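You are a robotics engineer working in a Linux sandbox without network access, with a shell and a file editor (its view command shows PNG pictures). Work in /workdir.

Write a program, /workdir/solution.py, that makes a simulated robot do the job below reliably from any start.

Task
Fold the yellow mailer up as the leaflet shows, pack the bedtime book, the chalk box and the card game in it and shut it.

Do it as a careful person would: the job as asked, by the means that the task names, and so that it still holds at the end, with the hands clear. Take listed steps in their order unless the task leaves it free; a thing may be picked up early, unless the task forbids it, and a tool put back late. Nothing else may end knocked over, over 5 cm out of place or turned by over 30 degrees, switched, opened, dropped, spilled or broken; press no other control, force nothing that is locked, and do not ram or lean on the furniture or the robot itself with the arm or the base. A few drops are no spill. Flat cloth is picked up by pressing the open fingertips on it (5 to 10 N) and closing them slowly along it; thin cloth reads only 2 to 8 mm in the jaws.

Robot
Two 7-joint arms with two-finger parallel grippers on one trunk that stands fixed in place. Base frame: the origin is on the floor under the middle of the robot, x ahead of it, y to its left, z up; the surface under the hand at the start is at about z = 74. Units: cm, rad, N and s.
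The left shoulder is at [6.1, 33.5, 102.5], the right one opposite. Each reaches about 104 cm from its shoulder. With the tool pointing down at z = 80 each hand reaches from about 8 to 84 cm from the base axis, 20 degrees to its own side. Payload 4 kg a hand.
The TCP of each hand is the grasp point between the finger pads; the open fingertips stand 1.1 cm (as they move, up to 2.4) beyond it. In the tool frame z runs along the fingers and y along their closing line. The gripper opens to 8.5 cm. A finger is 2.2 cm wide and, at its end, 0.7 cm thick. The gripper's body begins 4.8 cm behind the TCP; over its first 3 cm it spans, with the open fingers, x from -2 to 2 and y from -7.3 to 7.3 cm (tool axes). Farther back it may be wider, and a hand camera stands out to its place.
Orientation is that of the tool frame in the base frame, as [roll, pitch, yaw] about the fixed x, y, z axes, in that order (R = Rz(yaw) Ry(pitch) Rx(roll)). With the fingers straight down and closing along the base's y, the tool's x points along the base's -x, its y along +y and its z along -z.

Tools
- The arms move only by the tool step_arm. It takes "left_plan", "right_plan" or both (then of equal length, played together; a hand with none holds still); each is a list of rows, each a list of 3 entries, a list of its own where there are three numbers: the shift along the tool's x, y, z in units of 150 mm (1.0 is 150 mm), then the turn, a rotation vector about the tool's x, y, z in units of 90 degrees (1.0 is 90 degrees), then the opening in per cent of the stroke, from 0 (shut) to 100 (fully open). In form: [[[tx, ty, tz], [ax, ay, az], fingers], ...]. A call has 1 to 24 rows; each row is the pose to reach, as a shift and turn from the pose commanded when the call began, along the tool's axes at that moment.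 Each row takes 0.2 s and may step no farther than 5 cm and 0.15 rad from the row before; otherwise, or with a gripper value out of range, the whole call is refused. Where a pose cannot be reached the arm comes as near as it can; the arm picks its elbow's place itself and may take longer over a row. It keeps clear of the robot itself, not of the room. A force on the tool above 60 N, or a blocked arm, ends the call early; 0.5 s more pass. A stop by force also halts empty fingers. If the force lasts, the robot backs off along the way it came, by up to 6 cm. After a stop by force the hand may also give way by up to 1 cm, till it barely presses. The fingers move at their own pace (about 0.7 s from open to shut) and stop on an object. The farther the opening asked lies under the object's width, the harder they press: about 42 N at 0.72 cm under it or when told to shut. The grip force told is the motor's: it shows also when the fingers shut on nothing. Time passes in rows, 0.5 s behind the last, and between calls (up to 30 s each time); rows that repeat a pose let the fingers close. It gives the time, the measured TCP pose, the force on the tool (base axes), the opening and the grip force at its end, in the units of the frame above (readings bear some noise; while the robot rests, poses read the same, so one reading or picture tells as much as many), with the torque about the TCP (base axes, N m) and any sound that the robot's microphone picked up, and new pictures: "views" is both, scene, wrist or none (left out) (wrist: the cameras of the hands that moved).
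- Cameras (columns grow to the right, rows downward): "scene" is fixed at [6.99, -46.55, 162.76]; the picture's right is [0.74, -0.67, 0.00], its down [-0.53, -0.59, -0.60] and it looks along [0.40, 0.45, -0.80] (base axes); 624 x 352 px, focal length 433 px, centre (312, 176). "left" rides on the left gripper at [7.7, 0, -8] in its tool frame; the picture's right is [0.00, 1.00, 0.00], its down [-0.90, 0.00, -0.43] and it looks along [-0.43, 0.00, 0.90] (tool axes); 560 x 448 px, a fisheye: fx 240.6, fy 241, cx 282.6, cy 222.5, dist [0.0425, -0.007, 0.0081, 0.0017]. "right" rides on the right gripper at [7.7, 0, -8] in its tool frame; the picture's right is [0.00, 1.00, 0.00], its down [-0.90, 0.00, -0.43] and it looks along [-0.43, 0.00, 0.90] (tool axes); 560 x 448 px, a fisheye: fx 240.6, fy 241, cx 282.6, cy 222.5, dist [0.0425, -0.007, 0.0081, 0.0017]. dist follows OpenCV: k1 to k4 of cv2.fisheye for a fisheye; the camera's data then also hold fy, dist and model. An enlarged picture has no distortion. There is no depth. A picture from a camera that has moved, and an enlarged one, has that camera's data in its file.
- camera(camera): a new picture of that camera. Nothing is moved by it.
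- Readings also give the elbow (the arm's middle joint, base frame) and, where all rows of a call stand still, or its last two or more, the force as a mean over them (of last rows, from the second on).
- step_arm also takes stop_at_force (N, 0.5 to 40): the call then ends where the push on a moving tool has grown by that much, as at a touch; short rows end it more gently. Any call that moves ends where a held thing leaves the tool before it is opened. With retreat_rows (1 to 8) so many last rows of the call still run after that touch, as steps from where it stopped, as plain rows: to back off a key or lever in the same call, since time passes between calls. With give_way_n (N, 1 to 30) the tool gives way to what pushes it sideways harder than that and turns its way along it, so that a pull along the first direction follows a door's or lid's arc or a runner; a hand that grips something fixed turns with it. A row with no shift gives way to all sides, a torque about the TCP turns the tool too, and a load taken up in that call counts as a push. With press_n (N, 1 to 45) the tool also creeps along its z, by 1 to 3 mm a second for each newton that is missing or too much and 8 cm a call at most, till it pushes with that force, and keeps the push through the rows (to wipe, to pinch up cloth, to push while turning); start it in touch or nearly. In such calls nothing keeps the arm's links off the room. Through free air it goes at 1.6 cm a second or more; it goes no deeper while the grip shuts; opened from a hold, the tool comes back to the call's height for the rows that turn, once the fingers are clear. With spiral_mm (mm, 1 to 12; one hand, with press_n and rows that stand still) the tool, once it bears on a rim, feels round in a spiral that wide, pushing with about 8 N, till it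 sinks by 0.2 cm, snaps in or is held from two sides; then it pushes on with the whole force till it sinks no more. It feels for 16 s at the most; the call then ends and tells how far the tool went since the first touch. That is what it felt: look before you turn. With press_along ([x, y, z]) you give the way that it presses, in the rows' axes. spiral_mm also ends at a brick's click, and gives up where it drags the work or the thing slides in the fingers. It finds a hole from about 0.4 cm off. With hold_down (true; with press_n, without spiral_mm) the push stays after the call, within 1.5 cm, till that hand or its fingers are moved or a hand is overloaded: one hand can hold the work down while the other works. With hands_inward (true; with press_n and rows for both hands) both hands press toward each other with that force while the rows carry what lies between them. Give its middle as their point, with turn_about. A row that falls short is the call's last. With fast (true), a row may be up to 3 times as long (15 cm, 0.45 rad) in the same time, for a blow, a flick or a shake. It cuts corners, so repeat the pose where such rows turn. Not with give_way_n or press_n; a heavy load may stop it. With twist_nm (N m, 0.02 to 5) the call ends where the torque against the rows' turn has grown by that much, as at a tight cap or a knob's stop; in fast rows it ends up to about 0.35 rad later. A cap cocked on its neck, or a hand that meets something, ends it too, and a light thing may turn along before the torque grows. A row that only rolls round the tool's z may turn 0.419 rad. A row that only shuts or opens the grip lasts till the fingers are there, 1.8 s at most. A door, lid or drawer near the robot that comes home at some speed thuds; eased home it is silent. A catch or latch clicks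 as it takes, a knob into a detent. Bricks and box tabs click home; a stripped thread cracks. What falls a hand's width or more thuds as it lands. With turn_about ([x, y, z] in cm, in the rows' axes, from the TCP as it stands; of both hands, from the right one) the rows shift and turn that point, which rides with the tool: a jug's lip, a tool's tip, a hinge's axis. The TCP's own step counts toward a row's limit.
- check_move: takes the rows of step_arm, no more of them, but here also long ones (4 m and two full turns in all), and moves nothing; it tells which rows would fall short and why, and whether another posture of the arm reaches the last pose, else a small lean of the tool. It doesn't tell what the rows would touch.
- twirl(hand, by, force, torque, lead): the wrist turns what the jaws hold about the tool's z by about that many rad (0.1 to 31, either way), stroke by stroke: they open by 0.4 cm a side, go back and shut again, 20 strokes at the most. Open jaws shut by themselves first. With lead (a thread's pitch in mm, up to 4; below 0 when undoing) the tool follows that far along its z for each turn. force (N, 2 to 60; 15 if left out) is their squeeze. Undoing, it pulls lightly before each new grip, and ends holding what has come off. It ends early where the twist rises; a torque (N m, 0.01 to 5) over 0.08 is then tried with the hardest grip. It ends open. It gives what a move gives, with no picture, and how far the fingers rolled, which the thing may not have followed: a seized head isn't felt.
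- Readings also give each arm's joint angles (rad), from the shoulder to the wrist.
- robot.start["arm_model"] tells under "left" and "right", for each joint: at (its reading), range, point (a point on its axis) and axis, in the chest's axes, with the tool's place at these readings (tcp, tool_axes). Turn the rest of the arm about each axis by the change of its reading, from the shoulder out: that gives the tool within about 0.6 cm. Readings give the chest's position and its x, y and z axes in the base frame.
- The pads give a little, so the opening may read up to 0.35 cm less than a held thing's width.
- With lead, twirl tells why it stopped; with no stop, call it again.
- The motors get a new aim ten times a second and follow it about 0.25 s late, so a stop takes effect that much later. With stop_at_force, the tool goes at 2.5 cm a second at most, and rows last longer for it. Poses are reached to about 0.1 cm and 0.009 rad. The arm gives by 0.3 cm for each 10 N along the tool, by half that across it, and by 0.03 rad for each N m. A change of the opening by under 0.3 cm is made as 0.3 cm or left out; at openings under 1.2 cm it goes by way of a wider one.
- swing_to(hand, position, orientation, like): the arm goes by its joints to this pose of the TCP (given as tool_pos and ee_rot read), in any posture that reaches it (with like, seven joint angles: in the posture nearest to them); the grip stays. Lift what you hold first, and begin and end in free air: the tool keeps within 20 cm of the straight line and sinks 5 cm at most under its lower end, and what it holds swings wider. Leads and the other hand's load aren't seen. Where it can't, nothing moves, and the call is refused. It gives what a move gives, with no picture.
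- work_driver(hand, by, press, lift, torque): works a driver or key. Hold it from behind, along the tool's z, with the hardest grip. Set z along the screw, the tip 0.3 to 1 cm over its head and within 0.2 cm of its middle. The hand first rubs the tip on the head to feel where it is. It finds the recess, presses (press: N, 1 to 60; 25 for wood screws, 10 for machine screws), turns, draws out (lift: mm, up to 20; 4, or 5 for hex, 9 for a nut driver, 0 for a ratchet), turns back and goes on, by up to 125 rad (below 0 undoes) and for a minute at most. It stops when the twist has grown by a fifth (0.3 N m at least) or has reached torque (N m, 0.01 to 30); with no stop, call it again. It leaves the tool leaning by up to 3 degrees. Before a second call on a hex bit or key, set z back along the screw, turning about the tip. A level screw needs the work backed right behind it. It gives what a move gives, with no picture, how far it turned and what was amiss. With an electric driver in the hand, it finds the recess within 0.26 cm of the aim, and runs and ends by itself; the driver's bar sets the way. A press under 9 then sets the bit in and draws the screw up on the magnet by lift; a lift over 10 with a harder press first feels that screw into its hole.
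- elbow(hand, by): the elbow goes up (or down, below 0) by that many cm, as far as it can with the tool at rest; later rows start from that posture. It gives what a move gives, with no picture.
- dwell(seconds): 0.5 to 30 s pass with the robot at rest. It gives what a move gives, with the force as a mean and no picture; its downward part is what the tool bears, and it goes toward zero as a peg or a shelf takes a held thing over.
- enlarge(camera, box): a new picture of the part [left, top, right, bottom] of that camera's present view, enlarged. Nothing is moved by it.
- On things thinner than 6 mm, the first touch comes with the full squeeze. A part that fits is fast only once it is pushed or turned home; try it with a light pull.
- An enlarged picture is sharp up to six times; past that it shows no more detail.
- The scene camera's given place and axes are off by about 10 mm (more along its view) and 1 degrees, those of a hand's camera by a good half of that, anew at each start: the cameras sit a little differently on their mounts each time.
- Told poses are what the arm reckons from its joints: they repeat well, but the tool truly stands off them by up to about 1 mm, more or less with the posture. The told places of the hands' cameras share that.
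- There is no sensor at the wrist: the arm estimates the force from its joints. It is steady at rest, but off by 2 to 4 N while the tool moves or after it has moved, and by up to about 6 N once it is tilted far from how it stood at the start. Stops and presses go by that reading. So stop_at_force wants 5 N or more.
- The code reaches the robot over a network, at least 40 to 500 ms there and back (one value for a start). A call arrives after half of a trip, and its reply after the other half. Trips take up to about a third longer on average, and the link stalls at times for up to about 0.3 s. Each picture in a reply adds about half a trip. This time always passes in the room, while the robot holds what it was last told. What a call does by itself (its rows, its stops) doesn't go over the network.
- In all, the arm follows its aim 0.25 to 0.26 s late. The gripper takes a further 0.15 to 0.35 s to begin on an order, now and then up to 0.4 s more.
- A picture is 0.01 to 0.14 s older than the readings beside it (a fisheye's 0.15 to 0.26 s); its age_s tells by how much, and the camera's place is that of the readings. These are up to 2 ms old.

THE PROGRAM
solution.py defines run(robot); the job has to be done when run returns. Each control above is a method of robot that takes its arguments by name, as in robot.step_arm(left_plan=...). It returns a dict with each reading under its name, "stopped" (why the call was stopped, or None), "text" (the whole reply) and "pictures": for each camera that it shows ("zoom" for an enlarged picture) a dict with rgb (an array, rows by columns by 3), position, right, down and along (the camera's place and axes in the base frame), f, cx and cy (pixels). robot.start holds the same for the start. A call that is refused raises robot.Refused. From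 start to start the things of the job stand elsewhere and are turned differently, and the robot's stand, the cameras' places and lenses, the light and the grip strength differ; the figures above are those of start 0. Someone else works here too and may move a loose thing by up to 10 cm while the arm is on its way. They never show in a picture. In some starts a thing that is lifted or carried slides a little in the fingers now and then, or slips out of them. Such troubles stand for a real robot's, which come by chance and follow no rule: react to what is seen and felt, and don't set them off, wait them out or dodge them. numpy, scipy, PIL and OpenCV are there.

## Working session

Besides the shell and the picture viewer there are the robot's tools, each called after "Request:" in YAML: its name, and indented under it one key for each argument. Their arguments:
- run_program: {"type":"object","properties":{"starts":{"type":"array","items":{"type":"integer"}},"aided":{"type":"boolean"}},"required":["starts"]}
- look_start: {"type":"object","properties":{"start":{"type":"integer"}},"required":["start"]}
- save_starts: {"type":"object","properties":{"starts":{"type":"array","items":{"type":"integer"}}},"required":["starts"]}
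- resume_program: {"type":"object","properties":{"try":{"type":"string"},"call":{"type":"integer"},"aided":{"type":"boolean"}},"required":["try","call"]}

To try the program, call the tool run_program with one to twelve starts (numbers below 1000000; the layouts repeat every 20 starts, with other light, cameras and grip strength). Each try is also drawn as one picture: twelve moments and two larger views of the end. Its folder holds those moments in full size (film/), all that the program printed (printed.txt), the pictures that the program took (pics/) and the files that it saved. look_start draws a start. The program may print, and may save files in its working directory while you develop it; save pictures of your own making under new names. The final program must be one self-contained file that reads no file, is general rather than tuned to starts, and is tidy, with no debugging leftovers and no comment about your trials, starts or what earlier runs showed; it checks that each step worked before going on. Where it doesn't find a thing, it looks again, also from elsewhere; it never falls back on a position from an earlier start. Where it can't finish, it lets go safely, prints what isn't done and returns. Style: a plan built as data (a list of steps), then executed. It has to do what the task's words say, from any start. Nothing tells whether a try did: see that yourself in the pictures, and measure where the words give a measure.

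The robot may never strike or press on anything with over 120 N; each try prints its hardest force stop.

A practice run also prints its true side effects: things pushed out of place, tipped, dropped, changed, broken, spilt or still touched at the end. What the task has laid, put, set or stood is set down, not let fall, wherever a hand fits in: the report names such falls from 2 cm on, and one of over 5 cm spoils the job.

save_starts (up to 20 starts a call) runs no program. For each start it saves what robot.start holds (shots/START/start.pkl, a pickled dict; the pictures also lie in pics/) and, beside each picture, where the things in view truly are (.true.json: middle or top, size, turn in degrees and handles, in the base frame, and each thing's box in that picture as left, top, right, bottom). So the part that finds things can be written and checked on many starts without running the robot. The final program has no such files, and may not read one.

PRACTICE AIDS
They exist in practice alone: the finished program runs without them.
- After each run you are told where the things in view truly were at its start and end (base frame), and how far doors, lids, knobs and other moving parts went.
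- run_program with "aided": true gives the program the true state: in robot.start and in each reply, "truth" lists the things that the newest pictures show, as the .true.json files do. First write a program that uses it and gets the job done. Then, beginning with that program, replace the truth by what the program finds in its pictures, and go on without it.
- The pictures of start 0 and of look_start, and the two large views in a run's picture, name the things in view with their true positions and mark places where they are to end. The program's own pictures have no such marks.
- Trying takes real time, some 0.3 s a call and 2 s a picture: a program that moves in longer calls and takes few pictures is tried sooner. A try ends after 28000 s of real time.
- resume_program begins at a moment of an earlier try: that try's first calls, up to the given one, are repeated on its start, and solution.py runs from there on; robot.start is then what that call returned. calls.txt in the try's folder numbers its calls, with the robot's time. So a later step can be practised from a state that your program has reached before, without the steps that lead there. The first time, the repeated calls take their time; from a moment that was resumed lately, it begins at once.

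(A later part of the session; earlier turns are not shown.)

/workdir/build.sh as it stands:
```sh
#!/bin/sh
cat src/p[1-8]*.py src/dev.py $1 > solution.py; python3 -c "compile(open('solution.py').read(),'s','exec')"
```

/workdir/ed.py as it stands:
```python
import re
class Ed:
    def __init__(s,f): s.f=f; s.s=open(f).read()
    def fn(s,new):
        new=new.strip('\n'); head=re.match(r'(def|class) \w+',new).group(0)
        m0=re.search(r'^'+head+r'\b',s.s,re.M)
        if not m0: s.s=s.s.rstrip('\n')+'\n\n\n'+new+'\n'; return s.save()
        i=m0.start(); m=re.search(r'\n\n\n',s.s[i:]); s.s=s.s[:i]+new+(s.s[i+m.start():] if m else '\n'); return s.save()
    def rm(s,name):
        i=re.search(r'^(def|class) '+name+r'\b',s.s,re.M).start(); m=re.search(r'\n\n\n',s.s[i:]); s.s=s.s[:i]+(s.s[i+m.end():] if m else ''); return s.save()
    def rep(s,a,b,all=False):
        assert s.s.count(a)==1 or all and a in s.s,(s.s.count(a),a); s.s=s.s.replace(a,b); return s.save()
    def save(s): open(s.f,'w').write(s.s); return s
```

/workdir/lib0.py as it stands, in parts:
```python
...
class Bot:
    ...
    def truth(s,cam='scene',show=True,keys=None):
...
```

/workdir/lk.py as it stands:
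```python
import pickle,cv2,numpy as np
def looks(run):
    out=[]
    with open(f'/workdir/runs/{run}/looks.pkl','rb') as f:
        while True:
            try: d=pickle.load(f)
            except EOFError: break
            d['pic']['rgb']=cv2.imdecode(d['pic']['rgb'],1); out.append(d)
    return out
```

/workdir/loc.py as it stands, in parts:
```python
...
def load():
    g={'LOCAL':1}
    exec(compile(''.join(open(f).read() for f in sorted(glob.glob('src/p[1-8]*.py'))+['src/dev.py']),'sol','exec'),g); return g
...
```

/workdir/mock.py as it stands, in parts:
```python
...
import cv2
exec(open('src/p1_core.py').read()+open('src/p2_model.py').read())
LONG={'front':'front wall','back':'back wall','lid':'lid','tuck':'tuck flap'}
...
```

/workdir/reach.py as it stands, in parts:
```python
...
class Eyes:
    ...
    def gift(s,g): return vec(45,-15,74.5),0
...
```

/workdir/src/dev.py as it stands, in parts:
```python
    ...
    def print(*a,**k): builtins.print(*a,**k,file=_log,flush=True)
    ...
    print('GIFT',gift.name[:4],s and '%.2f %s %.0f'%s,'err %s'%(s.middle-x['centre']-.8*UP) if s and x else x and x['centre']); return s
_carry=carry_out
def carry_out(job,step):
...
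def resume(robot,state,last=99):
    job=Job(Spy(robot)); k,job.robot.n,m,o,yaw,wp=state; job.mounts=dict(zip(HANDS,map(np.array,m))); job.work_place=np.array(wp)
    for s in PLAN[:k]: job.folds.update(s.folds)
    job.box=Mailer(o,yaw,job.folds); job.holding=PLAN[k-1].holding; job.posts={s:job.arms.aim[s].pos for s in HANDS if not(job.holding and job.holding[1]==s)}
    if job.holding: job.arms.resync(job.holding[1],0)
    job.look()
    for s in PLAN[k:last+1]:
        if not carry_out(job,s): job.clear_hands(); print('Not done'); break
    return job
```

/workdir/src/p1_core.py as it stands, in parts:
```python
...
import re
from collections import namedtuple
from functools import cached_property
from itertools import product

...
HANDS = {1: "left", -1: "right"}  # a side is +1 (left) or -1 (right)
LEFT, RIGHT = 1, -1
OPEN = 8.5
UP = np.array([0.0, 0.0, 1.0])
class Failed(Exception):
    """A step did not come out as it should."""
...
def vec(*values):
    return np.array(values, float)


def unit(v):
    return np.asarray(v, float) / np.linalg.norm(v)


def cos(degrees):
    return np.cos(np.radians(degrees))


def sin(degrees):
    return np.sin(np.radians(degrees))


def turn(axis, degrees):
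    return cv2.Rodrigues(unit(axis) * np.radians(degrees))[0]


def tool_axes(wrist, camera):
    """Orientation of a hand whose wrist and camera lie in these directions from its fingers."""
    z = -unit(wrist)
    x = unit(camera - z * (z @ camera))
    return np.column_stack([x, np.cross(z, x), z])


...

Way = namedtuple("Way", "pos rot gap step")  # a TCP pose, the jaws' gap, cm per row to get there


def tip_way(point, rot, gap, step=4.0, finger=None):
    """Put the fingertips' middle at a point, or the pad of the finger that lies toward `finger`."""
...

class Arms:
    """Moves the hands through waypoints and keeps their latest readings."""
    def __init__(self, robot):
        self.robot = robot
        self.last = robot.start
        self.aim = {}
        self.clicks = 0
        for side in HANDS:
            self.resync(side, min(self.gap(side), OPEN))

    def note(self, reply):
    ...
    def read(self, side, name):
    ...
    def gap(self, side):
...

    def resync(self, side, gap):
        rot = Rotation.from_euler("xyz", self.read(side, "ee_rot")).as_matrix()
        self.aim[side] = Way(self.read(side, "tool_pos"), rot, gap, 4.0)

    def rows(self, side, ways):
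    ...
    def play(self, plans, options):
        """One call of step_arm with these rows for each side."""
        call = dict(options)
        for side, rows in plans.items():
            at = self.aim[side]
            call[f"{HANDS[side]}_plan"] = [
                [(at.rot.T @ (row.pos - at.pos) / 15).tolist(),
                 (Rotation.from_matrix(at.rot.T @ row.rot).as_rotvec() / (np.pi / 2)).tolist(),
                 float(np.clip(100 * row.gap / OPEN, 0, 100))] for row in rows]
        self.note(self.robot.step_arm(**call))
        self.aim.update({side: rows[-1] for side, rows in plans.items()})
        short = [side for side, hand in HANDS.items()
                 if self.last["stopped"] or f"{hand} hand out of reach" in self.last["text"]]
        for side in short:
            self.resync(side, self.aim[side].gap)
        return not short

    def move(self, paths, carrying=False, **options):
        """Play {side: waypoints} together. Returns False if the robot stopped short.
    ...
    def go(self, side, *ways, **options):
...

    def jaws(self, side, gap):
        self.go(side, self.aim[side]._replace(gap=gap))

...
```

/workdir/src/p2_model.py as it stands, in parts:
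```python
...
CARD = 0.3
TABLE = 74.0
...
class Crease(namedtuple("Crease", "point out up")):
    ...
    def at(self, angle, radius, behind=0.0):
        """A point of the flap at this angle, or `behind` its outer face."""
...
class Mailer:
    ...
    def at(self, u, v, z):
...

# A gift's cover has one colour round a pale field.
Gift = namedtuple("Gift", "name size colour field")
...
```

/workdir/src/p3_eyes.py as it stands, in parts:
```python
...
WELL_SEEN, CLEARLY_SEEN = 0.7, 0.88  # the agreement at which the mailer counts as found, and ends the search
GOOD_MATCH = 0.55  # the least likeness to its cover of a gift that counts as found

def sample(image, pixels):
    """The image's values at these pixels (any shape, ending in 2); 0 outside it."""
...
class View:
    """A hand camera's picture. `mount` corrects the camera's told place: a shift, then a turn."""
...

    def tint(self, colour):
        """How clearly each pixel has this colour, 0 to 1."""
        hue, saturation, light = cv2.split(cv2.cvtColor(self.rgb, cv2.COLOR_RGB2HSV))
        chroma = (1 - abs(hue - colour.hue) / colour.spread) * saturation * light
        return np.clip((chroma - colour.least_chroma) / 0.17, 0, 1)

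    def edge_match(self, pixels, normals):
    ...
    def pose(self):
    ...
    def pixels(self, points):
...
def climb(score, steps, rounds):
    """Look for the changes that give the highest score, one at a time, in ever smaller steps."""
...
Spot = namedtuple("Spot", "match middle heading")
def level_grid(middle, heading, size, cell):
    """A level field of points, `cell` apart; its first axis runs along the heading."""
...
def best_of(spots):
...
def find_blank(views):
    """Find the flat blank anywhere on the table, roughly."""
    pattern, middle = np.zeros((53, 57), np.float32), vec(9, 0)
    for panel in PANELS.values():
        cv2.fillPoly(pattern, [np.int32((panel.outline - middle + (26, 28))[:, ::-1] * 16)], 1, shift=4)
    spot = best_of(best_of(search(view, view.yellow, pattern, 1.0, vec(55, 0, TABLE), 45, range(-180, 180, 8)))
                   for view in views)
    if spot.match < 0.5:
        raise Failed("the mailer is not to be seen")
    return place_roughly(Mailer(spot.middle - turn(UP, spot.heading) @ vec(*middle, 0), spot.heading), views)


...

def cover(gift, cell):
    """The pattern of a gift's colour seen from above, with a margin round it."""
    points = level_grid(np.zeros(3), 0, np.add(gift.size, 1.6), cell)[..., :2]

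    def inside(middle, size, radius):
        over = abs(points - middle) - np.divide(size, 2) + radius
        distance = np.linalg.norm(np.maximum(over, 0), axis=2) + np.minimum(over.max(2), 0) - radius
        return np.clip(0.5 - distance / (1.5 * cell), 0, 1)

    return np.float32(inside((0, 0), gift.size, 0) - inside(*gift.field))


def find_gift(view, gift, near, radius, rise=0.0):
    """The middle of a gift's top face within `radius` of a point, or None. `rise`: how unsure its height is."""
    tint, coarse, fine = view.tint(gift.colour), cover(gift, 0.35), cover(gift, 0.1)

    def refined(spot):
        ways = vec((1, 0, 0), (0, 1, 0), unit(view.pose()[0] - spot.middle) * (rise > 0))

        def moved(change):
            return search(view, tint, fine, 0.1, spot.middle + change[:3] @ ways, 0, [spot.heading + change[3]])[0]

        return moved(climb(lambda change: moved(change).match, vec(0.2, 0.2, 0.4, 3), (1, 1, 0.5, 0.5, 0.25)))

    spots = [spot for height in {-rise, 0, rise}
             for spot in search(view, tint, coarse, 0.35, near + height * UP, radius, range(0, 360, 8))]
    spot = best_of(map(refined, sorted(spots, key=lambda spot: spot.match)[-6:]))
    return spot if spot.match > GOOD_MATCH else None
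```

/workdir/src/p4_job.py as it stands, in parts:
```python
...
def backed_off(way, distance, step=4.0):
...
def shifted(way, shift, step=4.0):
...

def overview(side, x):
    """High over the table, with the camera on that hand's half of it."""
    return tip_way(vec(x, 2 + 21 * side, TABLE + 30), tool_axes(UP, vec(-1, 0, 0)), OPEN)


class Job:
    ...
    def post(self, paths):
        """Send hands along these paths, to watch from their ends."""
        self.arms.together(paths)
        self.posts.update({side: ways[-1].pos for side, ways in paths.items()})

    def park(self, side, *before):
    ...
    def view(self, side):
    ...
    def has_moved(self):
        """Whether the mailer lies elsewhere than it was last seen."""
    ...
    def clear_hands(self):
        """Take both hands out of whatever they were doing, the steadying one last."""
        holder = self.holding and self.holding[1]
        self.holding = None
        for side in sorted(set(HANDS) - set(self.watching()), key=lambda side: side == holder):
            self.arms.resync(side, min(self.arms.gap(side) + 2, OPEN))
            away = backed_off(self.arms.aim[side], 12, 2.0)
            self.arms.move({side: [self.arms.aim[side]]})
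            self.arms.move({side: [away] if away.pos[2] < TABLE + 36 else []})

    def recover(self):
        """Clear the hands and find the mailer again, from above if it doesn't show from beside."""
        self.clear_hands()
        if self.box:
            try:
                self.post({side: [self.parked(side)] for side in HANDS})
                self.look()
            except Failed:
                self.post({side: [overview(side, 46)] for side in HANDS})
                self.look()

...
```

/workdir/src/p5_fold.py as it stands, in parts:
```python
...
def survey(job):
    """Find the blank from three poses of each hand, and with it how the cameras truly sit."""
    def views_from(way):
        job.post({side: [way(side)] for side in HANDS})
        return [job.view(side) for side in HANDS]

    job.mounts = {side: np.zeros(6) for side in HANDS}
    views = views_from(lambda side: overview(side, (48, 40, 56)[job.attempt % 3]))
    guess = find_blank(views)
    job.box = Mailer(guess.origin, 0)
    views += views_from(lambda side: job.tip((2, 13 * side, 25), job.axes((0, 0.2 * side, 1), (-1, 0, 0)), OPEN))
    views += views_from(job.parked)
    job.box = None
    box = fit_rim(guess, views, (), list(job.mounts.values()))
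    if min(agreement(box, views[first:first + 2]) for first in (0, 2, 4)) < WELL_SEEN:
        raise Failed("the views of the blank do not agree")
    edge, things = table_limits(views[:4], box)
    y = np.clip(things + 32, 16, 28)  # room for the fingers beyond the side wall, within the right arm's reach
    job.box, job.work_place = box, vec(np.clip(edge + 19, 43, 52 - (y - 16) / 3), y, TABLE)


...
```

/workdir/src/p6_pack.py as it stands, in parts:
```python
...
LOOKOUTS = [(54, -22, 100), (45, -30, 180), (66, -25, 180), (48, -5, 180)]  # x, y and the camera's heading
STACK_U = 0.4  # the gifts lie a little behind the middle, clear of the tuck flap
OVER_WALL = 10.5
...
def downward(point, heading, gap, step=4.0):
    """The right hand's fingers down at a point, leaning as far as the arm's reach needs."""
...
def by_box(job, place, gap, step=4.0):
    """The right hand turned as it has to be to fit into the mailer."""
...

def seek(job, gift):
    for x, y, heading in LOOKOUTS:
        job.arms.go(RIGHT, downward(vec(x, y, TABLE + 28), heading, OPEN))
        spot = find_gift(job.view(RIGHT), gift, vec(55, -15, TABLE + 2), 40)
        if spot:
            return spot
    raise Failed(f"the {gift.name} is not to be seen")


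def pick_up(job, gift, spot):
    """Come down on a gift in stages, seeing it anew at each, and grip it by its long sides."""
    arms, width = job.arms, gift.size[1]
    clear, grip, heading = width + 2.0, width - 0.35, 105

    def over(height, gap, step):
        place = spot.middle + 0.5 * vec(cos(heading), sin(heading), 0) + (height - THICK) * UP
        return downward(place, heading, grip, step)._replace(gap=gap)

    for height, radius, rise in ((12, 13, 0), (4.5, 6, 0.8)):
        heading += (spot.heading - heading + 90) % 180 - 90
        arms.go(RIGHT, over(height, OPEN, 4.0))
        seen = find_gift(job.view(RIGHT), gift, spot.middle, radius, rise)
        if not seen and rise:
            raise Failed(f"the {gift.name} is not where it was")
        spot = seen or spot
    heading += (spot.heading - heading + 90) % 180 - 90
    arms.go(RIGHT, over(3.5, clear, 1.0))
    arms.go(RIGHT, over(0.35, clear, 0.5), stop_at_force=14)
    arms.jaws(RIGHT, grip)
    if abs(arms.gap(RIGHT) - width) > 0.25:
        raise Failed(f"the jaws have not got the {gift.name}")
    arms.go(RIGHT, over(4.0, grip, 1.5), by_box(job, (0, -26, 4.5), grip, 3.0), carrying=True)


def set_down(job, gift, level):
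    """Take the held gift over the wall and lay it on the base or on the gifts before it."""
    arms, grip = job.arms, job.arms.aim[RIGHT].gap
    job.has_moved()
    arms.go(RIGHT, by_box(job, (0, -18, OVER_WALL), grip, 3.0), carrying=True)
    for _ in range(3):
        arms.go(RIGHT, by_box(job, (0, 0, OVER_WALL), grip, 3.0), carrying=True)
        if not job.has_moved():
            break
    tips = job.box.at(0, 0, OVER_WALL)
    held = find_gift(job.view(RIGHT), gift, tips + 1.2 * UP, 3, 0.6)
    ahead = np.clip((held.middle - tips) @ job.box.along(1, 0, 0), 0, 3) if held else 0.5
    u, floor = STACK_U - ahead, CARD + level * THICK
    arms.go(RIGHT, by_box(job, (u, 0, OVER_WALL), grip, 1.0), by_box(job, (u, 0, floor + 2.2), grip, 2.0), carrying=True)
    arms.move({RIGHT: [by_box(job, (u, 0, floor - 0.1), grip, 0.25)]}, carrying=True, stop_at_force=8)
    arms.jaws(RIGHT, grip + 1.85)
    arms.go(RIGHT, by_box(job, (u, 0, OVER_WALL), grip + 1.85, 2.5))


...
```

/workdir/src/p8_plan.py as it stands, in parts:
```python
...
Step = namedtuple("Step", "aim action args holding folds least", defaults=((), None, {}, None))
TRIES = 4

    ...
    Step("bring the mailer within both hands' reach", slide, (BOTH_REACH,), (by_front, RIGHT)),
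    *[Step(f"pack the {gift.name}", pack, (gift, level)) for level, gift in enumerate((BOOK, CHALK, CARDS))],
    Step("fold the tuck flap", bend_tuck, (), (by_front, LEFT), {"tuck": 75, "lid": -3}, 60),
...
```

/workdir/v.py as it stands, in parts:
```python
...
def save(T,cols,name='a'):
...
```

View /workdir/pics/a.png

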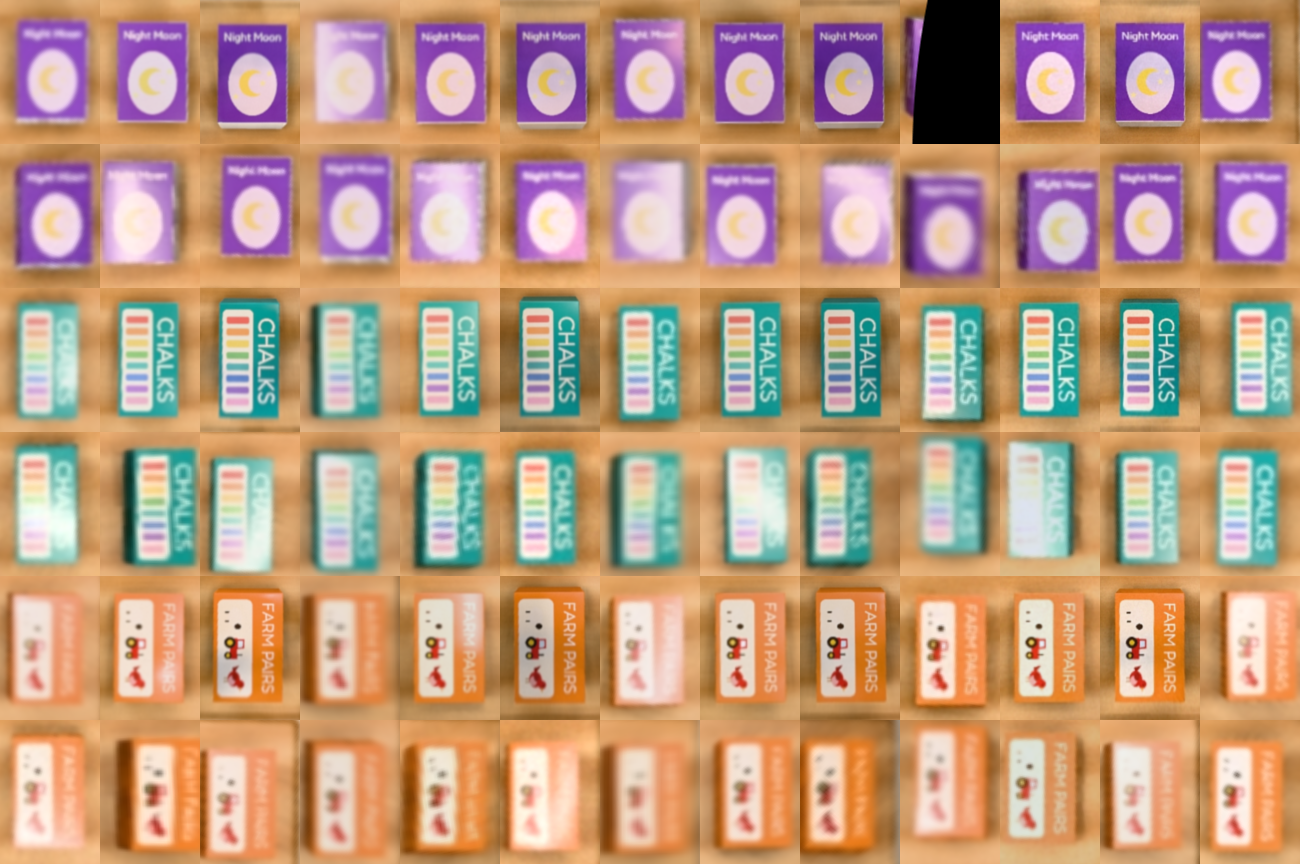

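```bash
cd /workdir && cp -r src bak/src_041 && cat > e1.py <<'E'
from ed import Ed
m=Ed('src/p2_model.py')
i=m.s.index("# A gift's cover has one colour")
m.s=m.s[:i]+'''# A gift's cover has one colour, with paler marks on it: a field, the picture in that, and the title.
Gift = namedtuple("Gift", "name size colour marks")
Colour = namedtuple("Colour", "hue spread least_saturation")
Mark = namedtuple("Mark", "middle size corner_radius paleness")
BOOK = Gift("bedtime book", (7.85, 5.55), Colour(274, 35, 0.02), (
    Mark((0.92, 0), (4.9, 3.9), 1.95, 1), Mark((0.9, -0.4), (2.2, 1.3), 0.6, -0.5),
    Mark((-2.75, 0), (0.7, 4.6), 0, 0.4)))
CHALK = Gift("chalk box", (9.2, 4.8), Colour(175, 35, 0.03), (
    Mark((0, -0.91), (8.26, 2.42), 0.5, 1), Mark((0, -0.91), (7.5, 1.8), 0, -0.3),
    Mark((0, 1.3), (6.6, 1.2), 0, 0.3)))
CARDS = Gift("card game", (8.8, 5.6), Colour(20, 17, 0.21), (
    Mark((0, -1.05), (7.84, 2.76), 0.5, 1), Mark((1.3, -1.1), (4.4, 1.5), 0, -0.5),
    Mark((0, 1.6), (7.4, 1.0), 0, 0.3)))
GIFTS = (BOOK, CHALK, CARDS)
THICK = 1.6
'''
m.save()
e=Ed('src/p3_eyes.py')
e.rep('''    def tint(self, colour):
        """How clearly each pixel has this colour, 0 to 1."""
        hue, saturation, light = cv2.split(cv2.cvtColor(self.rgb, cv2.COLOR_RGB2HSV))
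        chroma = (1 - abs(hue - colour.hue) / colour.spread) * saturation * light
        return np.clip((chroma - colour.least_chroma) / 0.17, 0, 1)
''','''    def tints(self, colour):
        """How clearly each pixel has this colour, and how pale it is, both 0 to 1."""
        hue, saturation, light = cv2.split(cv2.cvtColor(self.rgb, cv2.COLOR_RGB2HSV))
        strength = (1 - abs(hue - colour.hue) / colour.spread) * saturation * np.minimum(light / 0.4, 1)
        return np.clip((strength - colour.least_saturation) / 0.2, 0, 1), np.clip(1.3 - 1.7 * saturation, 0, 1)
''')
e.fn('''
def search(view, layers, cell, middle, radius, headings):
    """For each heading, the place level with `middle` and within `radius` of it that is most like some patterns.

    `layers` pairs images of the view with their patterns."""
    def likeness(image, pattern, heading, count):
        grid = level_grid(middle, heading, cell * np.add(pattern.shape, count - 1), cell)
        grain = 0.15 * (-1) ** np.indices(grid.shape[:2]).sum(0)  # keeps faint likenesses from counting
        return cv2.matchTemplate(np.float32(sample(image, view.pixels(grid)) + grain), pattern, cv2.TM_CCOEFF_NORMED)

    spots = []
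    for heading in headings:
        places = level_grid(middle, heading, [2 * radius + cell] * 2, cell)
        matches = np.mean([likeness(*layer, heading, len(places)) for layer in layers], 0)
        spots.append(Spot(matches.max(), places.reshape(-1, 3)[matches.argmax()], heading))
    return spots
''')
e.rep('search(view, view.yellow, pattern, 1.0,','search(view, [(view.yellow, pattern)], 1.0,')
e.fn('''
def cover(gift, cell):
    """A gift seen from above: the pattern of its colour, with a margin round it, and that of its pale marks."""
    def drawn(marks, margin):
        points, pattern = level_grid(np.zeros(3), 0, np.add(gift.size, 2 * margin), cell)[..., :2], 0
        for middle, size, radius, value in marks:
            over = abs(points - middle) - np.divide(size, 2) + radius
            distance = np.linalg.norm(np.maximum(over, 0), axis=2) + np.minimum(over.max(2), 0) - radius
            pattern += value * np.clip(0.5 - distance / (1.5 * cell), 0, 1)
        return np.float32(pattern)

    return drawn([Mark((0, 0), gift.size, 0, 1)], 0.8) - drawn(gift.marks[:1], 0.8), drawn(gift.marks, 0)
''')
e.fn('''
def find_gift(view, gift, near, radius, rise=0.0):
    """The middle of a gift's top face within `radius` of a point, or None. `rise`: how unsure its height is."""
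    tints = view.tints(gift.colour)
    coarse, fine = (list(zip(tints, cover(gift, cell))) for cell in (0.35, 0.1))

    def refined(spot):
        ways = vec((1, 0, 0), (0, 1, 0), unit(view.pose()[0] - spot.middle))

        def moved(change):
            middle = spot.middle + change[:3] @ ways
            tried = search(view, fine, 0.1, middle, 0, [spot.heading + change[3]])[0]
            return tried if abs(middle[2] - near[2]) <= rise + 0.01 else tried._replace(match=0)

        return moved(climb(lambda change: moved(change).match, vec(0.2, 0.2, 0.4, 3), (1, 1, 0.5, 0.5, 0.25)))

    spots = [spot for height in {-0.6 * rise, 0, 0.6 * rise}
             for spot in search(view, coarse, 0.35, near + height * UP, radius, range(0, 360, 8))]
    spot = best_of(map(refined, sorted(spots, key=lambda spot: spot.match)[-6:]))
    return spot if spot.match > GOOD_MATCH else None
''')
E
python3 e1.py; cat > g3.py <<'E'
from v import *
import v as M; M.GOOD_MATCH=0
D=pickle.load(open('gifts.pkl','rb')); G={g.name:g for g in(BOOK,CHALK,CARDS)}
from multiprocessing import Pool
def f(d):
    tag,p,m,name,x=d; g=G[name]; v=View(p,m); c=vec(*x['centre'])+.8*UP; h=p['position'][2]-c[2]; t0=time.time()
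    k=0 if h>27 else 1 if h>18 else 2
    s=find_gift(v,g,*((vec(55,-22,76.1),35),(c+(2,1,0),13),(c+(1,1,-.3),6,1.2))[k])
    e=(s.middle-c)@turn(UP,s.heading); dh=(s.heading-x['yaw']-90*(g is BOOK)+180)%360-180; dt=time.time()-t0
    # best false match: paint the gift out
    q=dict(p); q['rgb']=p['rgb'].copy(); px=v.pixels(np.array([c+turn(UP,s.heading)@(a*5.3,b*3.5,z) for a in(-1,1) for b in(-1,1) for z in(0,-1.6)])+(s.middle-c)*(k==0))
    cv2.fillConvexPoly(q['rgb'],cv2.convexHull(np.int32(px)),(20,20,20)); s2=find_gift(View(q,m),g,*((vec(55,-22,76.1),35),(c+(2,1,0),13),(c+(1,1,-.3),6,1.2))[k])
    return k,name[:4],tag,s.match,e,dh,s2.match,dt
R=Pool(2).map(f,D[int(sys.argv[1]) if len(sys.argv)>1 else 0:])
for k in(0,1,2):
    for n in('bedt','chal','card'):
        r=[x for x in R if x[:2]==(k,n)]
        if not r: continue
        E=np.array([x[4] for x in r if not x[2].startswith('shot')])
        print(k,n,len(r),'match',np.percentile([x[3] for x in r],(0,10,50,100)),'false',np.percentile([x[6] for x in r],(50,90,100)),'err',E.mean(0),E.std(0),'t%.1f'%np.mean([x[7] for x in r]))
        for x in r:
            if abs(x[4]).max()>(2 if x[2].startswith('shot') else .5) or abs(x[5])>4 or x[3]<.6: print('    ',x[2],'%.2f'%x[3],x[4],'%.0f'%x[5])
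E
python3 g3.py
```

```text
0 bedt 28 match [0.3  0.42 0.74 0.85] false [0.29 0.31 0.35] err [ 0.77 -0.23  0.  ] [2.17 0.48 0.  ] t0.8
     032_7:17 0.49 [-0.08 -0.03  0.  ] -1
     032_17:17 0.30 [ 6.5  -1.46  0.  ] -101
     shot2 0.50 [-0.37 -0.98  0.  ] -1
     shot5 0.42 [-0.3  -0.31  0.  ] 1
     shot7 0.36 [-0.24 -0.62  0.  ] 39
     shot9 0.42 [-1.49 -0.61  0.  ] 174
     shot17 0.61 [ 0.39 -1.05  0.  ] -6
     041_start11:203 0.50 [ 0.09 -0.07  0.  ] -2
     041_start11:216 0.48 [-0.02 -0.02  0.  ] 2
     041_start11:232 0.50 [ 0.05 -0.15  0.  ] -0
0 chal 26 match [0.36 0.47 0.67 0.77] false [0.35 0.36 0.36] err [ 0.06 -0.03  0.  ] [0.18 0.12 0.  ] t0.9
     032_4:17 0.52 [ 0.11 -0.11  0.  ] 0
     shot1 0.46 [-0.23  0.79  0.  ] 24
     shot3 0.36 [-1.08  2.26  0.  ] 178
     shot8 0.42 [0.01 0.7  0.  ] -2
     shot11 0.57 [-0.26 -0.64  0.  ] 1
     shot12 0.56 [ 0.43 -0.07  0.  ] 1
     shot15 0.48 [0.08 1.26 0.  ] -19
     shot18 0.59 [ 0.29 -0.43  0.  ] -0
     shot19 0.48 [-0.64 -0.17  0.  ] 2
0 card 27 match [0.52 0.61 0.71 0.85] false [0.54 0.6  0.64] err [-0.06  0.29  0.  ] [0.13 0.75 0.  ] t0.9
     032_12:17 0.52 [-0.26  2.1   0.  ] 180
     shot19 0.58 [13.38 28.95  0.  ] 91
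1 bedt 10 match [0.79 0.82 0.86 0.87] false [0.28 0.28 0.29] err [0.02 0.01 0.  ] [0.07 0.1  0.  ] t0.6
1 chal 6 match [0.73 0.74 0.78 0.81] false [0.35 0.35 0.35] err [-0.02 -0.01  0.  ] [0.04 0.09 0.  ] t0.5
1 card 7 match [0.66 0.69 0.77 0.86] false [0.38 0.44 0.47] err [-0.04 -0.    0.  ] [0.04 0.06 0.  ] t0.6
2 bedt 10 match [0.84 0.87 0.88 0.89] false [0.26 0.28 0.3 ] err [ 0.01  0.02 -0.18] [0.18 0.1  0.05] t0.6
2 chal 10 match [0.71 0.74 0.77 0.82] false [0.36 0.38 0.38] err [ 0.03  0.01 -0.09] [0.11 0.06 0.08] t0.6
2 card 11 match [0.62 0.71 0.77 0.86] false [0.41 0.49 0.5 ] err [ 0.05 -0.    0.15] [0.2  0.06 0.22] t0.6
     041_start11:282 0.62 [ 0.51 -0.02  0.67] -0
```

```bash
cd /workdir && cat > g2.py <<'E'
from v import *
D=pickle.load(open('gifts.pkl','rb')); G={g.name:g for g in(BOOK,CHALK,CARDS)}
T=[[],[],[]]
for tag,p,m,name,x in D:
    g=G[name]
    if (g is CARDS and (tag.startswith(('041','040','032_12','032_17')) or tag in('shot19',))):
        v=View(p,m); grid=level_grid(vec(*x['centre'])+.8*UP,x['yaw']+90*(g is BOOK),(11.5,8),.1); px=v.pixels(grid); a,b=v.tints(g.colour)
        T[0].append(np.uint8(np.clip(sample(v.rgb,px)*220,0,255)))
        for t,i in zip(T[1:],(a,b)): t.append(np.uint8(np.dstack([sample(i,px)*255]*3)))
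        hsv=cv2.cvtColor(sample(v.rgb,px),cv2.COLOR_RGB2HSV)
        print(tag,'cover',np.median(hsv[20:95,45:48].reshape(-1,3),0),'wood',np.median(hsv[5:110,74:].reshape(-1,3),0),np.median(hsv[5:110,:6].reshape(-1,3),0),'field',np.median(hsv[22:40,30:40].reshape(-1,3),0))
save(sum(T,[]),len(T[0]))
E
python3 g2.py
```

```text
032_12:17 cover [16.1  0.3  1.1] wood [29.83  0.49  1.01] [31.74  0.57  0.79] field [23.62  0.07  1.12]
032_12:27 cover [23.94  0.68  1.04] wood [30.88  0.54  0.92] [32.74  0.57  0.84] field [32.18  0.12  1.05]
032_12:29 cover [27.54  0.84  0.97] wood [31.17  0.58  0.76] [32.91  0.58  0.69] field [29.44  0.14  1.01]
032_17:17 cover [24.05  0.69  1.09] wood [30.85  0.6   0.87] [31.89  0.59  0.87] field [25.38  0.11  1.14]
032_17:27 cover [26.23  0.73  1.06] wood [30.35  0.55  0.95] [31.53  0.58  0.91] field [49.61  0.08  1.06]
032_17:29 cover [28.48  0.9   1.07] wood [31.63  0.58  0.76] [32.31  0.59  0.79] field [27.43  0.15  1.12]
shot19 cover [18.39  0.36  1.11] wood [28.17  0.45  1.06] [29.12  0.46  0.95] field [21.5   0.08  1.13]
041_start11:278 cover [25.12  0.57  1.03] wood [29.99  0.57  1.01] [29.75  0.55  0.99] field [70.3   0.07  1.05]
041_start11:280 cover [24.95  0.66  1.05] wood [30.55  0.58  0.94] [30.55  0.56  0.97] field [58.74  0.05  1.05]
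041_start11:282 cover [30.08  0.74  1.  ] wood [30.17  0.61  0.97] [30.24  0.58  0.99] field [62.28  0.02  1.  ]
041_start11:291 cover [24.52  0.56  1.04] wood [26.51  0.03  0.96] [29.95  0.56  0.97] field [49.27  0.07  1.05]
041_start11:293 cover [24.21  0.66  1.07] wood [31.45  0.12  0.81] [30.35  0.57  0.98] field [44.61  0.08  1.07]
041_start11:295 cover [28.12  0.74  1.01] wood [184.53   0.01   0.9 ] [30.4   0.58  0.94] field [80.52  0.06  1.02]
041_start11:304 cover [31.18  0.99  0.77] wood [29.37  0.94  0.25] [28.52  0.88  0.24] field [19.39  0.09  0.65]
041_start11:309 cover [30.34  0.98  0.98] wood [39.04  0.99  0.52] [37.45  0.99  0.3 ] field [24.45  0.14  0.74]
041_start13:200 cover [28.72  0.52  1.06] wood [32.03  0.59  0.79] [31.7   0.5   0.95] field [73.87  0.03  1.09]
041_start13:202 cover [29.67  0.72  1.03] wood [31.13  0.58  0.82] [31.14  0.5   1.06] field [69.52  0.02  1.06]
041_start13:204 cover [30.43  0.88  1.08] wood [31.67  0.57  0.81] [31.15  0.5   1.  ] field [67.34  0.04  1.08]
041_start13:213 cover [29.89  0.99  0.86] wood [35.09  0.98  0.29] [26.97  0.9   0.23] field [27.47  0.21  0.96]
041_start13:218 cover [29.97  0.98  0.96] wood [38.13  0.99  0.39] [39.96  0.99  0.5 ] field [28.92  0.21  1.05]
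```

View /workdir/pics/a.png

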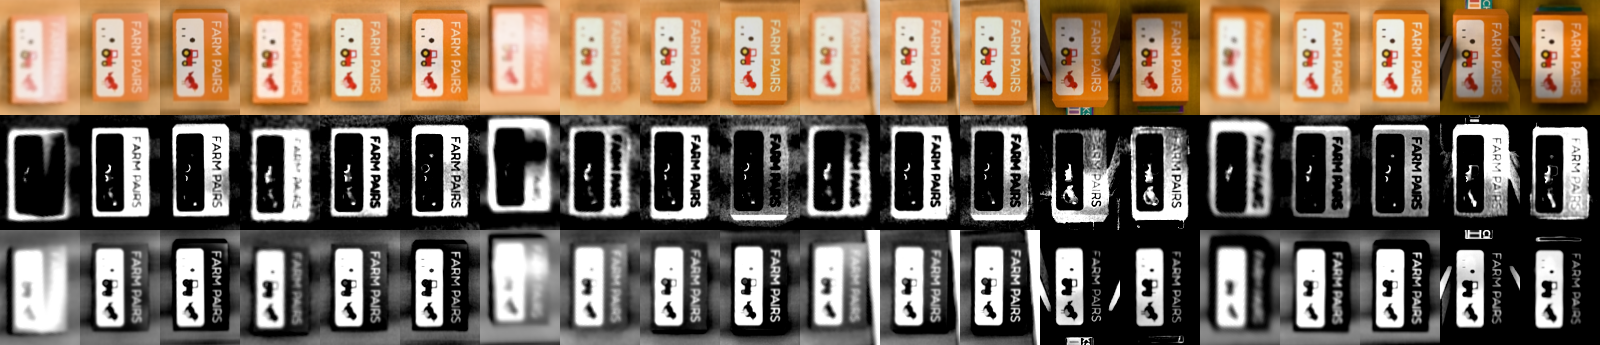

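```bash
cd /workdir && python3 - <<'E'
from ed import Ed
Ed('src/p2_model.py').rep('Colour(20, 17, 0.21)','Colour(20, 28, 0.36)')
e=Ed('src/p3_eyes.py')
e.rep('np.minimum(light / 0.4, 1)','np.minimum(light / 0.75, 1)').rep('/ 0.2, 0, 1), np.clip(1.3 - 1.7 * saturation, 0, 1)','/ 0.15, 0, 1), -np.log(saturation + 0.1)')
e.rep('How clearly each pixel has this colour, and how pale it is, both 0 to 1.','How clearly each pixel has this colour, 0 to 1, and how pale it is.')
E
python3 g3.py
```

```text
0 bedt 28 match [0.38 0.58 0.82 0.89] false [0.32 0.34 0.39] err [-5.98 -6.52  0.  ] [15.73 17.11  0.  ] t0.9
     032_17:17 0.38 [-47.58 -51.79   0.  ] 44
     shot7 0.51 [-0.4  -0.06  0.  ] 3
     shot9 0.51 [-1.45 -0.6   0.  ] 174
     shot17 0.65 [ 0.39 -0.99  0.  ] -5
0 chal 26 match [0.39 0.55 0.73 0.81] false [0.37 0.37 0.39] err [ 0.07 -0.02  0.  ] [0.18 0.11 0.  ] t0.9
     shot1 0.53 [ 0.04 -0.3   0.  ] 1
     shot3 0.39 [0.65 0.22 0.  ] 20
     shot8 0.55 [0.02 0.64 0.  ] -0
     shot15 0.57 [0.08 1.17 0.  ] -18
     shot19 0.56 [-0.6 -0.   0. ] 0
0 card 27 match [0.52 0.57 0.68 0.81] false [0.4  0.48 0.51] err [-0.05  0.3   0.  ] [0.15 0.76 0.  ] t0.9
     032_12:17 0.56 [-0.28  2.13  0.  ] -180
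     shot6 0.57 [-0.44  2.49  0.  ] 179
     shot19 0.52 [-0.7  -0.03  0.  ] 2
     041_start11:291 0.57 [-0.15 -0.09  0.  ] 0
1 bedt 10 match [0.83 0.84 0.88 0.91] false [0.28 0.3  0.31] err [0.02 0.02 0.  ] [0.07 0.1  0.  ] t0.6
1 chal 6 match [0.79 0.79 0.81 0.84] false [0.37 0.37 0.37] err [-0.03 -0.01  0.  ] [0.04 0.09 0.  ] t0.6
1 card 7 match [0.62 0.68 0.76 0.83] false [0.42 0.47 0.48] err [-0.02 -0.    0.  ] [0.05 0.07 0.  ] t0.6
2 bedt 10 match [0.85 0.87 0.9  0.92] false [0.28 0.29 0.3 ] err [ 0.02  0.02 -0.21] [0.2  0.11 0.05] t0.6
2 chal 10 match [0.72 0.75 0.8  0.84] false [0.37 0.39 0.39] err [ 0.03  0.01 -0.09] [0.12 0.06 0.1 ] t0.6
2 card 11 match [0.7  0.76 0.82 0.86] false [0.45 0.56 0.57] err [-0.02 -0.    0.09] [0.12 0.06 0.16] t0.6
```

```bash
cd /workdir && cat > e2.py <<'E'
from ed import Ed
c=Ed('src/p1_core.py')
c.rep('''Way = namedtuple("Way", "pos rot gap step")  # a TCP pose, the jaws' gap, cm per row to get there
''','''Way = namedtuple("Way", "pos rot gap step")  # a TCP pose, the jaws' gap, cm per row to get there
ELBOW_OUT = [-0.3, 0.5, -1.0, 1.45, 0.45, 1.4, 2.45]  # the posture, of either arm, that all moves start from
''')
c.rep('''    def resync(self, side, gap):
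        rot = Rotation.from_euler("xyz", self.read(side, "ee_rot")).as_matrix()
        self.aim[side] = Way(self.read(side, "tool_pos"), rot, gap, 4.0)
''','''    def measured(self, side, gap):
        rot = Rotation.from_euler("xyz", self.read(side, "ee_rot")).as_matrix()
        return Way(self.read(side, "tool_pos"), rot, gap, 4.0)

    def resync(self, side):
        """Put the aim of a hand that rests in free air right, if it has drifted from the readings."""
        aim = self.aim[side]
        true = self.measured(side, aim.gap)
        if np.linalg.norm(true.pos - aim.pos) > 0.2 or abs(true.rot - aim.rot).max() > 0.012:
            self.aim[side] = true
''')
c.rep('''        self.aim = {}
        self.clicks = 0
        for side in HANDS:
            self.resync(side, min(self.gap(side), OPEN))
''','''        self.aim = {side: self.measured(side, min(self.gap(side), OPEN)) for side in HANDS}
        self.clicks = 0
''')
c.rep('''            self.resync(side, self.aim[side].gap)
        return not short''','''            self.aim[side] = self.measured(side, self.aim[side].gap)
        return not short''')
c.rep('''    def jaws(self, side, gap):''','''    def swing(self, side, way):
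        orientation = Rotation.from_matrix(way.rot).as_euler("xyz").tolist()
        self.note(self.robot.swing_to(hand=HANDS[side], position=way.pos.tolist(), orientation=orientation,
                                      like=ELBOW_OUT))
        self.aim[side] = way._replace(gap=self.aim[side].gap)
        self.resync(side)

    def jaws(self, side, gap):''')
c.rep('from collections import namedtuple\n','from collections import namedtuple\nfrom contextlib import suppress\n')
j=Ed('src/p4_job.py')
j.rm('overview')
j.rep('''        self.posts.update({side: ways[-1].pos for side, ways in paths.items()})
''','''        for side in paths:
            self.arms.resync(side)
            self.posts[side] = self.arms.aim[side].pos

    def overlook(self, x):
        """Post each hand high over its half of the table, with its elbow out."""
        ways = {side: tip_way(vec(x, 2 + 21 * side, TABLE + 30), tool_axes(UP, vec(-1, 0, 0)), OPEN) for side in HANDS}
        for side, way in ways.items():
            with suppress(self.robot.Refused):
                self.arms.swing(side, way)
        self.post({side: [way] for side, way in ways.items()})
''')
j.rep('''            self.arms.resync(side, min(self.arms.gap(side) + 2, OPEN))
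            away = backed_off(self.arms.aim[side], 12, 2.0)
            self.arms.move({side: [self.arms.aim[side]]})
''','''            opened = self.arms.aim[side]._replace(gap=min(self.arms.gap(side) + 2, OPEN))
            away = backed_off(opened, 12, 2.0)
            self.arms.move({side: [opened]})
''')
j.rep('''        if self.box:
            try:''','''        if self.work_place is not None:
            try:''')
j.rep('self.post({side: [overview(side, 46)] for side in HANDS})','self.overlook(44)')
f=Ed('src/p5_fold.py')
f.rep('''    views = views_from(lambda side: overview(side, (48, 40, 56)[job.attempt % 3]))
''','''    job.overlook((48, 40, 56)[job.attempt % 3])
    views = [job.view(side) for side in HANDS]
''').rep('    job.box = None\n','')
e=Ed('src/p3_eyes.py')
e.rep('''    spot = best_of(map(refined, sorted(spots, key=lambda spot: spot.match)[-6:]))
    return spot if spot.match > GOOD_MATCH else None''','''    return best_of(map(refined, sorted(spots, key=lambda spot: spot.match)[-6:]))''')
e.rep('''"""The middle of a gift's top face within `radius` of a point, or None. `rise`: how unsure its height is."""''','''"""The likeliest spot of a gift's top face within `radius` of a point. `rise`: how unsure its height is."""''')
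e.rep('GOOD_MATCH = 0.55  # the least likeness to its cover of a gift that counts as found','FAIR_MATCH, GOOD_MATCH = 0.45, 0.6  # the likeness at which a gift is worth a closer look, and counts as found')
p=Ed('src/p6_pack.py')
p.fn('''
def seek(job, gift):
    """Look for a gift on the table, from one place after another."""
    spots = []
    for x, y, heading in np.roll(LOOKOUTS, job.attempt, 0):
        job.arms.go(RIGHT, downward(vec(x, y, TABLE + 28), heading, OPEN))
        spots.append(find_gift(job.view(RIGHT), gift, vec(x, y, TABLE + 2), 32))
        if spots[-1].match > GOOD_MATCH:
            break
    if best_of(spots).match < FAIR_MATCH:
        raise Failed(f"the {gift.name} is not to be seen")
    return best_of(spots)


def over(spot, height, gap, step=4.0):
    """The jaws square to a gift, with their tips this high above its top."""
    heading = 15 + (spot.heading - 15) % 180
    return downward(spot.middle + 0.5 * vec(cos(heading), sin(heading), 0) + height * UP, heading, gap, step)


def close_in(job, gift, spot):
    """Come down over a gift, seeing it anew at each stage, till it lies where it was last seen."""
    job.arms.go(RIGHT, over(spot, 10.5, OPEN))
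    spot = best_of([spot._replace(match=FAIR_MATCH), find_gift(job.view(RIGHT), gift, spot.middle, 13)])
    for _ in range(4):
        job.arms.go(RIGHT, over(spot, 3, OPEN), stop_at_force=14)
        view, before = job.view(RIGHT), spot
        spot = find_gift(view, gift, vec(*spot.middle[:2], TABLE + 2), 12, 2.0 if job.attempt > 1 else 0.5)
        if spot.match < GOOD_MATCH:
            break
        if np.linalg.norm(spot.middle - before.middle) < 0.8:
            return spot, view
    raise Failed(f"the {gift.name} is not where it was")


def room_wanted(gift, spot, view):
    """How a gift has to be shifted so that a finger fits between it and its neighbours."""
    axes, shift = turn(UP, spot.heading), 0.0
    for other in GIFTS[GIFTS.index(gift) + 1:]:
        seen = find_gift(view, other, spot.middle, 11)
        along, across, _ = ((face(other, seen) - spot.middle) @ axes).T
        beside = across[(abs(along) < 2) & (abs(across) < gift.size[1] / 2 + 2.1)]
        if seen.match > GOOD_MATCH and beside.size:
            shift -= np.sign(beside.mean()) * (gift.size[1] / 2 + 3.2 - abs(beside).min())
    return shift * axes[:, 1]


def drag(job, on_top, shift):
    """Slide a gift along with the shut fingers pressed lightly on its top."""
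    arms = job.arms
    arms.go(RIGHT, backed_off(shifted(on_top, 2 * UP), 8), shifted(on_top, 2 * UP))
    arms.move({RIGHT: [shifted(on_top, -UP, 0.25)]}, stop_at_force=6)
    pressed = shifted(arms.aim[RIGHT], -0.2 * UP)
    arms.go(RIGHT, pressed, shifted(pressed, shift, 0.6), shifted(pressed, shift + 12 * UP, 2.0))


def face(gift, spot):
    return level_grid(spot.middle, spot.heading, gift.size, 0.2).reshape(-1, 3)
''')
p.fn('''
def pick_up(job, gift):
    """Find a gift, make room for the fingers if need be, and grip it by its long sides."""
    arms, width = job.arms, gift.size[1]
    spot = seek(job, gift)
    too_near = (spot.middle - job.box.at(0, -22, 0)) @ job.box.along(0, 1, 0)
    if too_near > 4:
        shift = job.box.along(0, -too_near, 0)
        drag(job, tip_way(spot.middle + 0.7 * UP, job.axes((0, -0.85, 1), (0, 1, 0)), 0), shift)
        spot = spot._replace(middle=spot.middle + shift)
    spot, view = close_in(job, gift, spot)
    shift = room_wanted(gift, spot, view)
    if shift.any():
        drag(job, over(spot, 0, 0), shift)
        spot, view = close_in(job, gift, spot._replace(middle=spot.middle + shift))
    gripping = over(spot, 0.4 - THICK, width - 0.35, 0.5)
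    around = gripping._replace(gap=width + 2)
    arms.go(RIGHT, shifted(around, 3 * UP, 1.0))
    arms.go(RIGHT, around, stop_at_force=14)
    arms.go(RIGHT, gripping)
    if not holds(job, gift):
        raise Failed(f"the jaws have not got the {gift.name}")


def holds(job, gift):
    return abs(job.arms.gap(RIGHT) - gift.size[1]) < 0.22


def lay_down(job, lying):
    """Lower the held gift till it rests, near this pose, let go and rise."""
    arms, high = job.arms, shifted(lying, (TABLE + OVER_WALL + 2 - lying.pos[2]) * UP, 2.5)
    arms.go(RIGHT, high, shifted(lying, 2 * UP, 2.0), carrying=True)
    arms.move({RIGHT: [shifted(lying, -0.5 * UP, 0.25)]}, carrying=True, stop_at_force=8)
    arms.jaws(RIGHT, lying.gap + 1.85)
    arms.go(RIGHT, high._replace(gap=lying.gap + 1.85))
''')
p.rm('set_down')
p.fn('''
def lies_well(job, gift):
    """Whether, seen from over the mailer, a gift lies in it, clear of where the lid's flaps go."""
    top = CARD + (GIFTS.index(gift) + 1) * THICK
    spot = find_gift(job.view(RIGHT), gift, job.box.at(STACK_U, 0, top), 7, 3.5 if job.attempt else 0.8)
    u, v, z = ((face(gift, spot) - job.box.origin) @ job.box.rot).T
    return spot.match > GOOD_MATCH and -5.3 < u.min() and u.max() < 6.8 and abs(v).max() < 8.3 and z.max() < 6.8


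def put_in(job, gift):
    """Take the held gift over the wall and lay it on the base or on the gifts before it."""
    arms, grip = job.arms, job.arms.aim[RIGHT].gap
    arms.go(RIGHT, shifted(arms.aim[RIGHT], 3.6 * UP, 1.5), by_box(job, (0, -26, 4.5), grip, 3.0), carrying=True)
    job.has_moved()
    arms.go(RIGHT, by_box(job, (0, -18, OVER_WALL), grip, 3.0), by_box(job, (0, 0, OVER_WALL), grip, 3.0), carrying=True)
    if job.has_moved():
        arms.go(RIGHT, by_box(job, (0, 0, OVER_WALL), grip, 3.0), carrying=True)
    tips = job.box.at(0, 0, OVER_WALL)
    held = find_gift(job.view(RIGHT), gift, tips + 1.2 * UP, 3, 0.6)
    ahead = np.clip((held.middle - tips) @ job.box.along(1, 0, 0), 0, 3) if held.match > GOOD_MATCH else 0.5
    lay_down(job, by_box(job, (STACK_U - ahead, 0, CARD + GIFTS.index(gift) * THICK + 0.4), grip))
''')
p.fn('''
def pack(job, gift):
    arms, beside = job.arms, by_box(job, (0, -20, OVER_WALL + 2), OPEN)
    if job.attempt:  # it may be in the mailer by now
        arms.go(RIGHT, beside, by_box(job, (0, 0, OVER_WALL), OPEN))
        if lies_well(job, gift):
            return job.park(RIGHT, beside)
        arms.go(RIGHT, beside)
    pick_up(job, gift)
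    taken = arms.aim[RIGHT]
    try:
        put_in(job, gift)
    except Failed:
        if holds(job, gift):
            arms.move({RIGHT: [shifted(arms.aim[RIGHT], (beside.pos - arms.aim[RIGHT].pos) * UP, 2.0)]})
            lay_down(job, taken)
        raise
    packed = lies_well(job, gift)
    job.park(RIGHT, beside)
    if not packed:
        raise Failed(f"the {gift.name} does not lie well in the mailer")
''')
Ed('src/p8_plan.py').rep('''*[Step(f"pack the {gift.name}", pack, (gift, level)) for level, gift in enumerate((BOOK, CHALK, CARDS))],''','''*[Step(f"pack the {gift.name}", pack, (gift,)) for gift in GIFTS],''').rep('TRIES = 4','TRIES = 5')
d=Ed('src/dev.py')
d.rep("if job.holding: job.arms.resync(job.holding[1],0)","if job.holding: job.arms.aim[job.holding[1]]=job.arms.measured(job.holding[1],0)")
d.rep("_carry=carry_out",'''_resync=Arms.resync
def _dev_resync(a,side):
    aim=a.aim[side]; t=a.measured(side,0); _resync(a,side)
    if np.linalg.norm(t.pos-aim.pos)>.1 or a.aim[side] is not aim: print('SYNC',side,(t.pos-aim.pos).round(2).tolist(),'%.3f'%abs(t.rot-aim.rot).max(),a.aim[side] is not aim)
Arms.resync=_dev_resync
_carry=carry_out''')
E
python3 e2.py && sed -i 's/(LOOK|STEP|FLAP|GIFT)/(LOOK|STEP|FLAP|GIFT|SYNC)/' sm && cat > sm <<'E'
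#!/bin/sh
# sm run-prefix : troubles only
for d in runs/$1*/; do echo "== $d $(grep -E '^\[' $d/log.txt | tail -1 | cut -d' ' -f1,3)"; grep -E "^[a-zA-Z]|!\[" $d/log.txt | grep -vE "^(LOOK|STEP|FLAP|GIFT|SYNC)|heard: click(, click)?'\]|(square|raise_front|raise_back).*left hand\): the held thing left|lay_down.*as much as was asked|!\['stops so far[^']*'\]" | sed -E 's/^(\[[0-9]+\] [a-z_]+:[0-9]+).*!\[/\1 [/; s/; the commanded pose.*//' | cut -c1-${2:-170}; done
E
./build.sh && python3 - <<'E'
from v import *; from tr import truth
for s in range(20):
    t=truth(s); print(s,[ (t[g.name]['centre'][:2]) for g in GIFTS],t['gift tray']['yaw'],t['gift tray']['size'])
E
```

```text
0 [[42.8, -41.4], [50.3, -36.8], [57.8, -32.2]] -58.0 [15.0, 29.0, 1.0]
1 [[53.2, -39.5], [50.3, -31.2], [47.4, -22.9]] 19.0 [15.0, 29.0, 1.0]
2 [[55.8, -20.8], [64.6, -21.3], [73.4, -21.8]] -93.0 [15.0, 29.0, 1.0]
3 [[42.8, -20.6], [50.6, -16.6], [58.5, -12.6]] -63.0 [15.0, 29.0, 1.0]
4 [[52.0, -34.4], [59.0, -29.2], [66.1, -23.9]] -53.0 [15.0, 29.0, 1.0]Traceback (most recent call last):
  File "<stdin>", line 3, in <module>
KeyError: 'gift tray'
```

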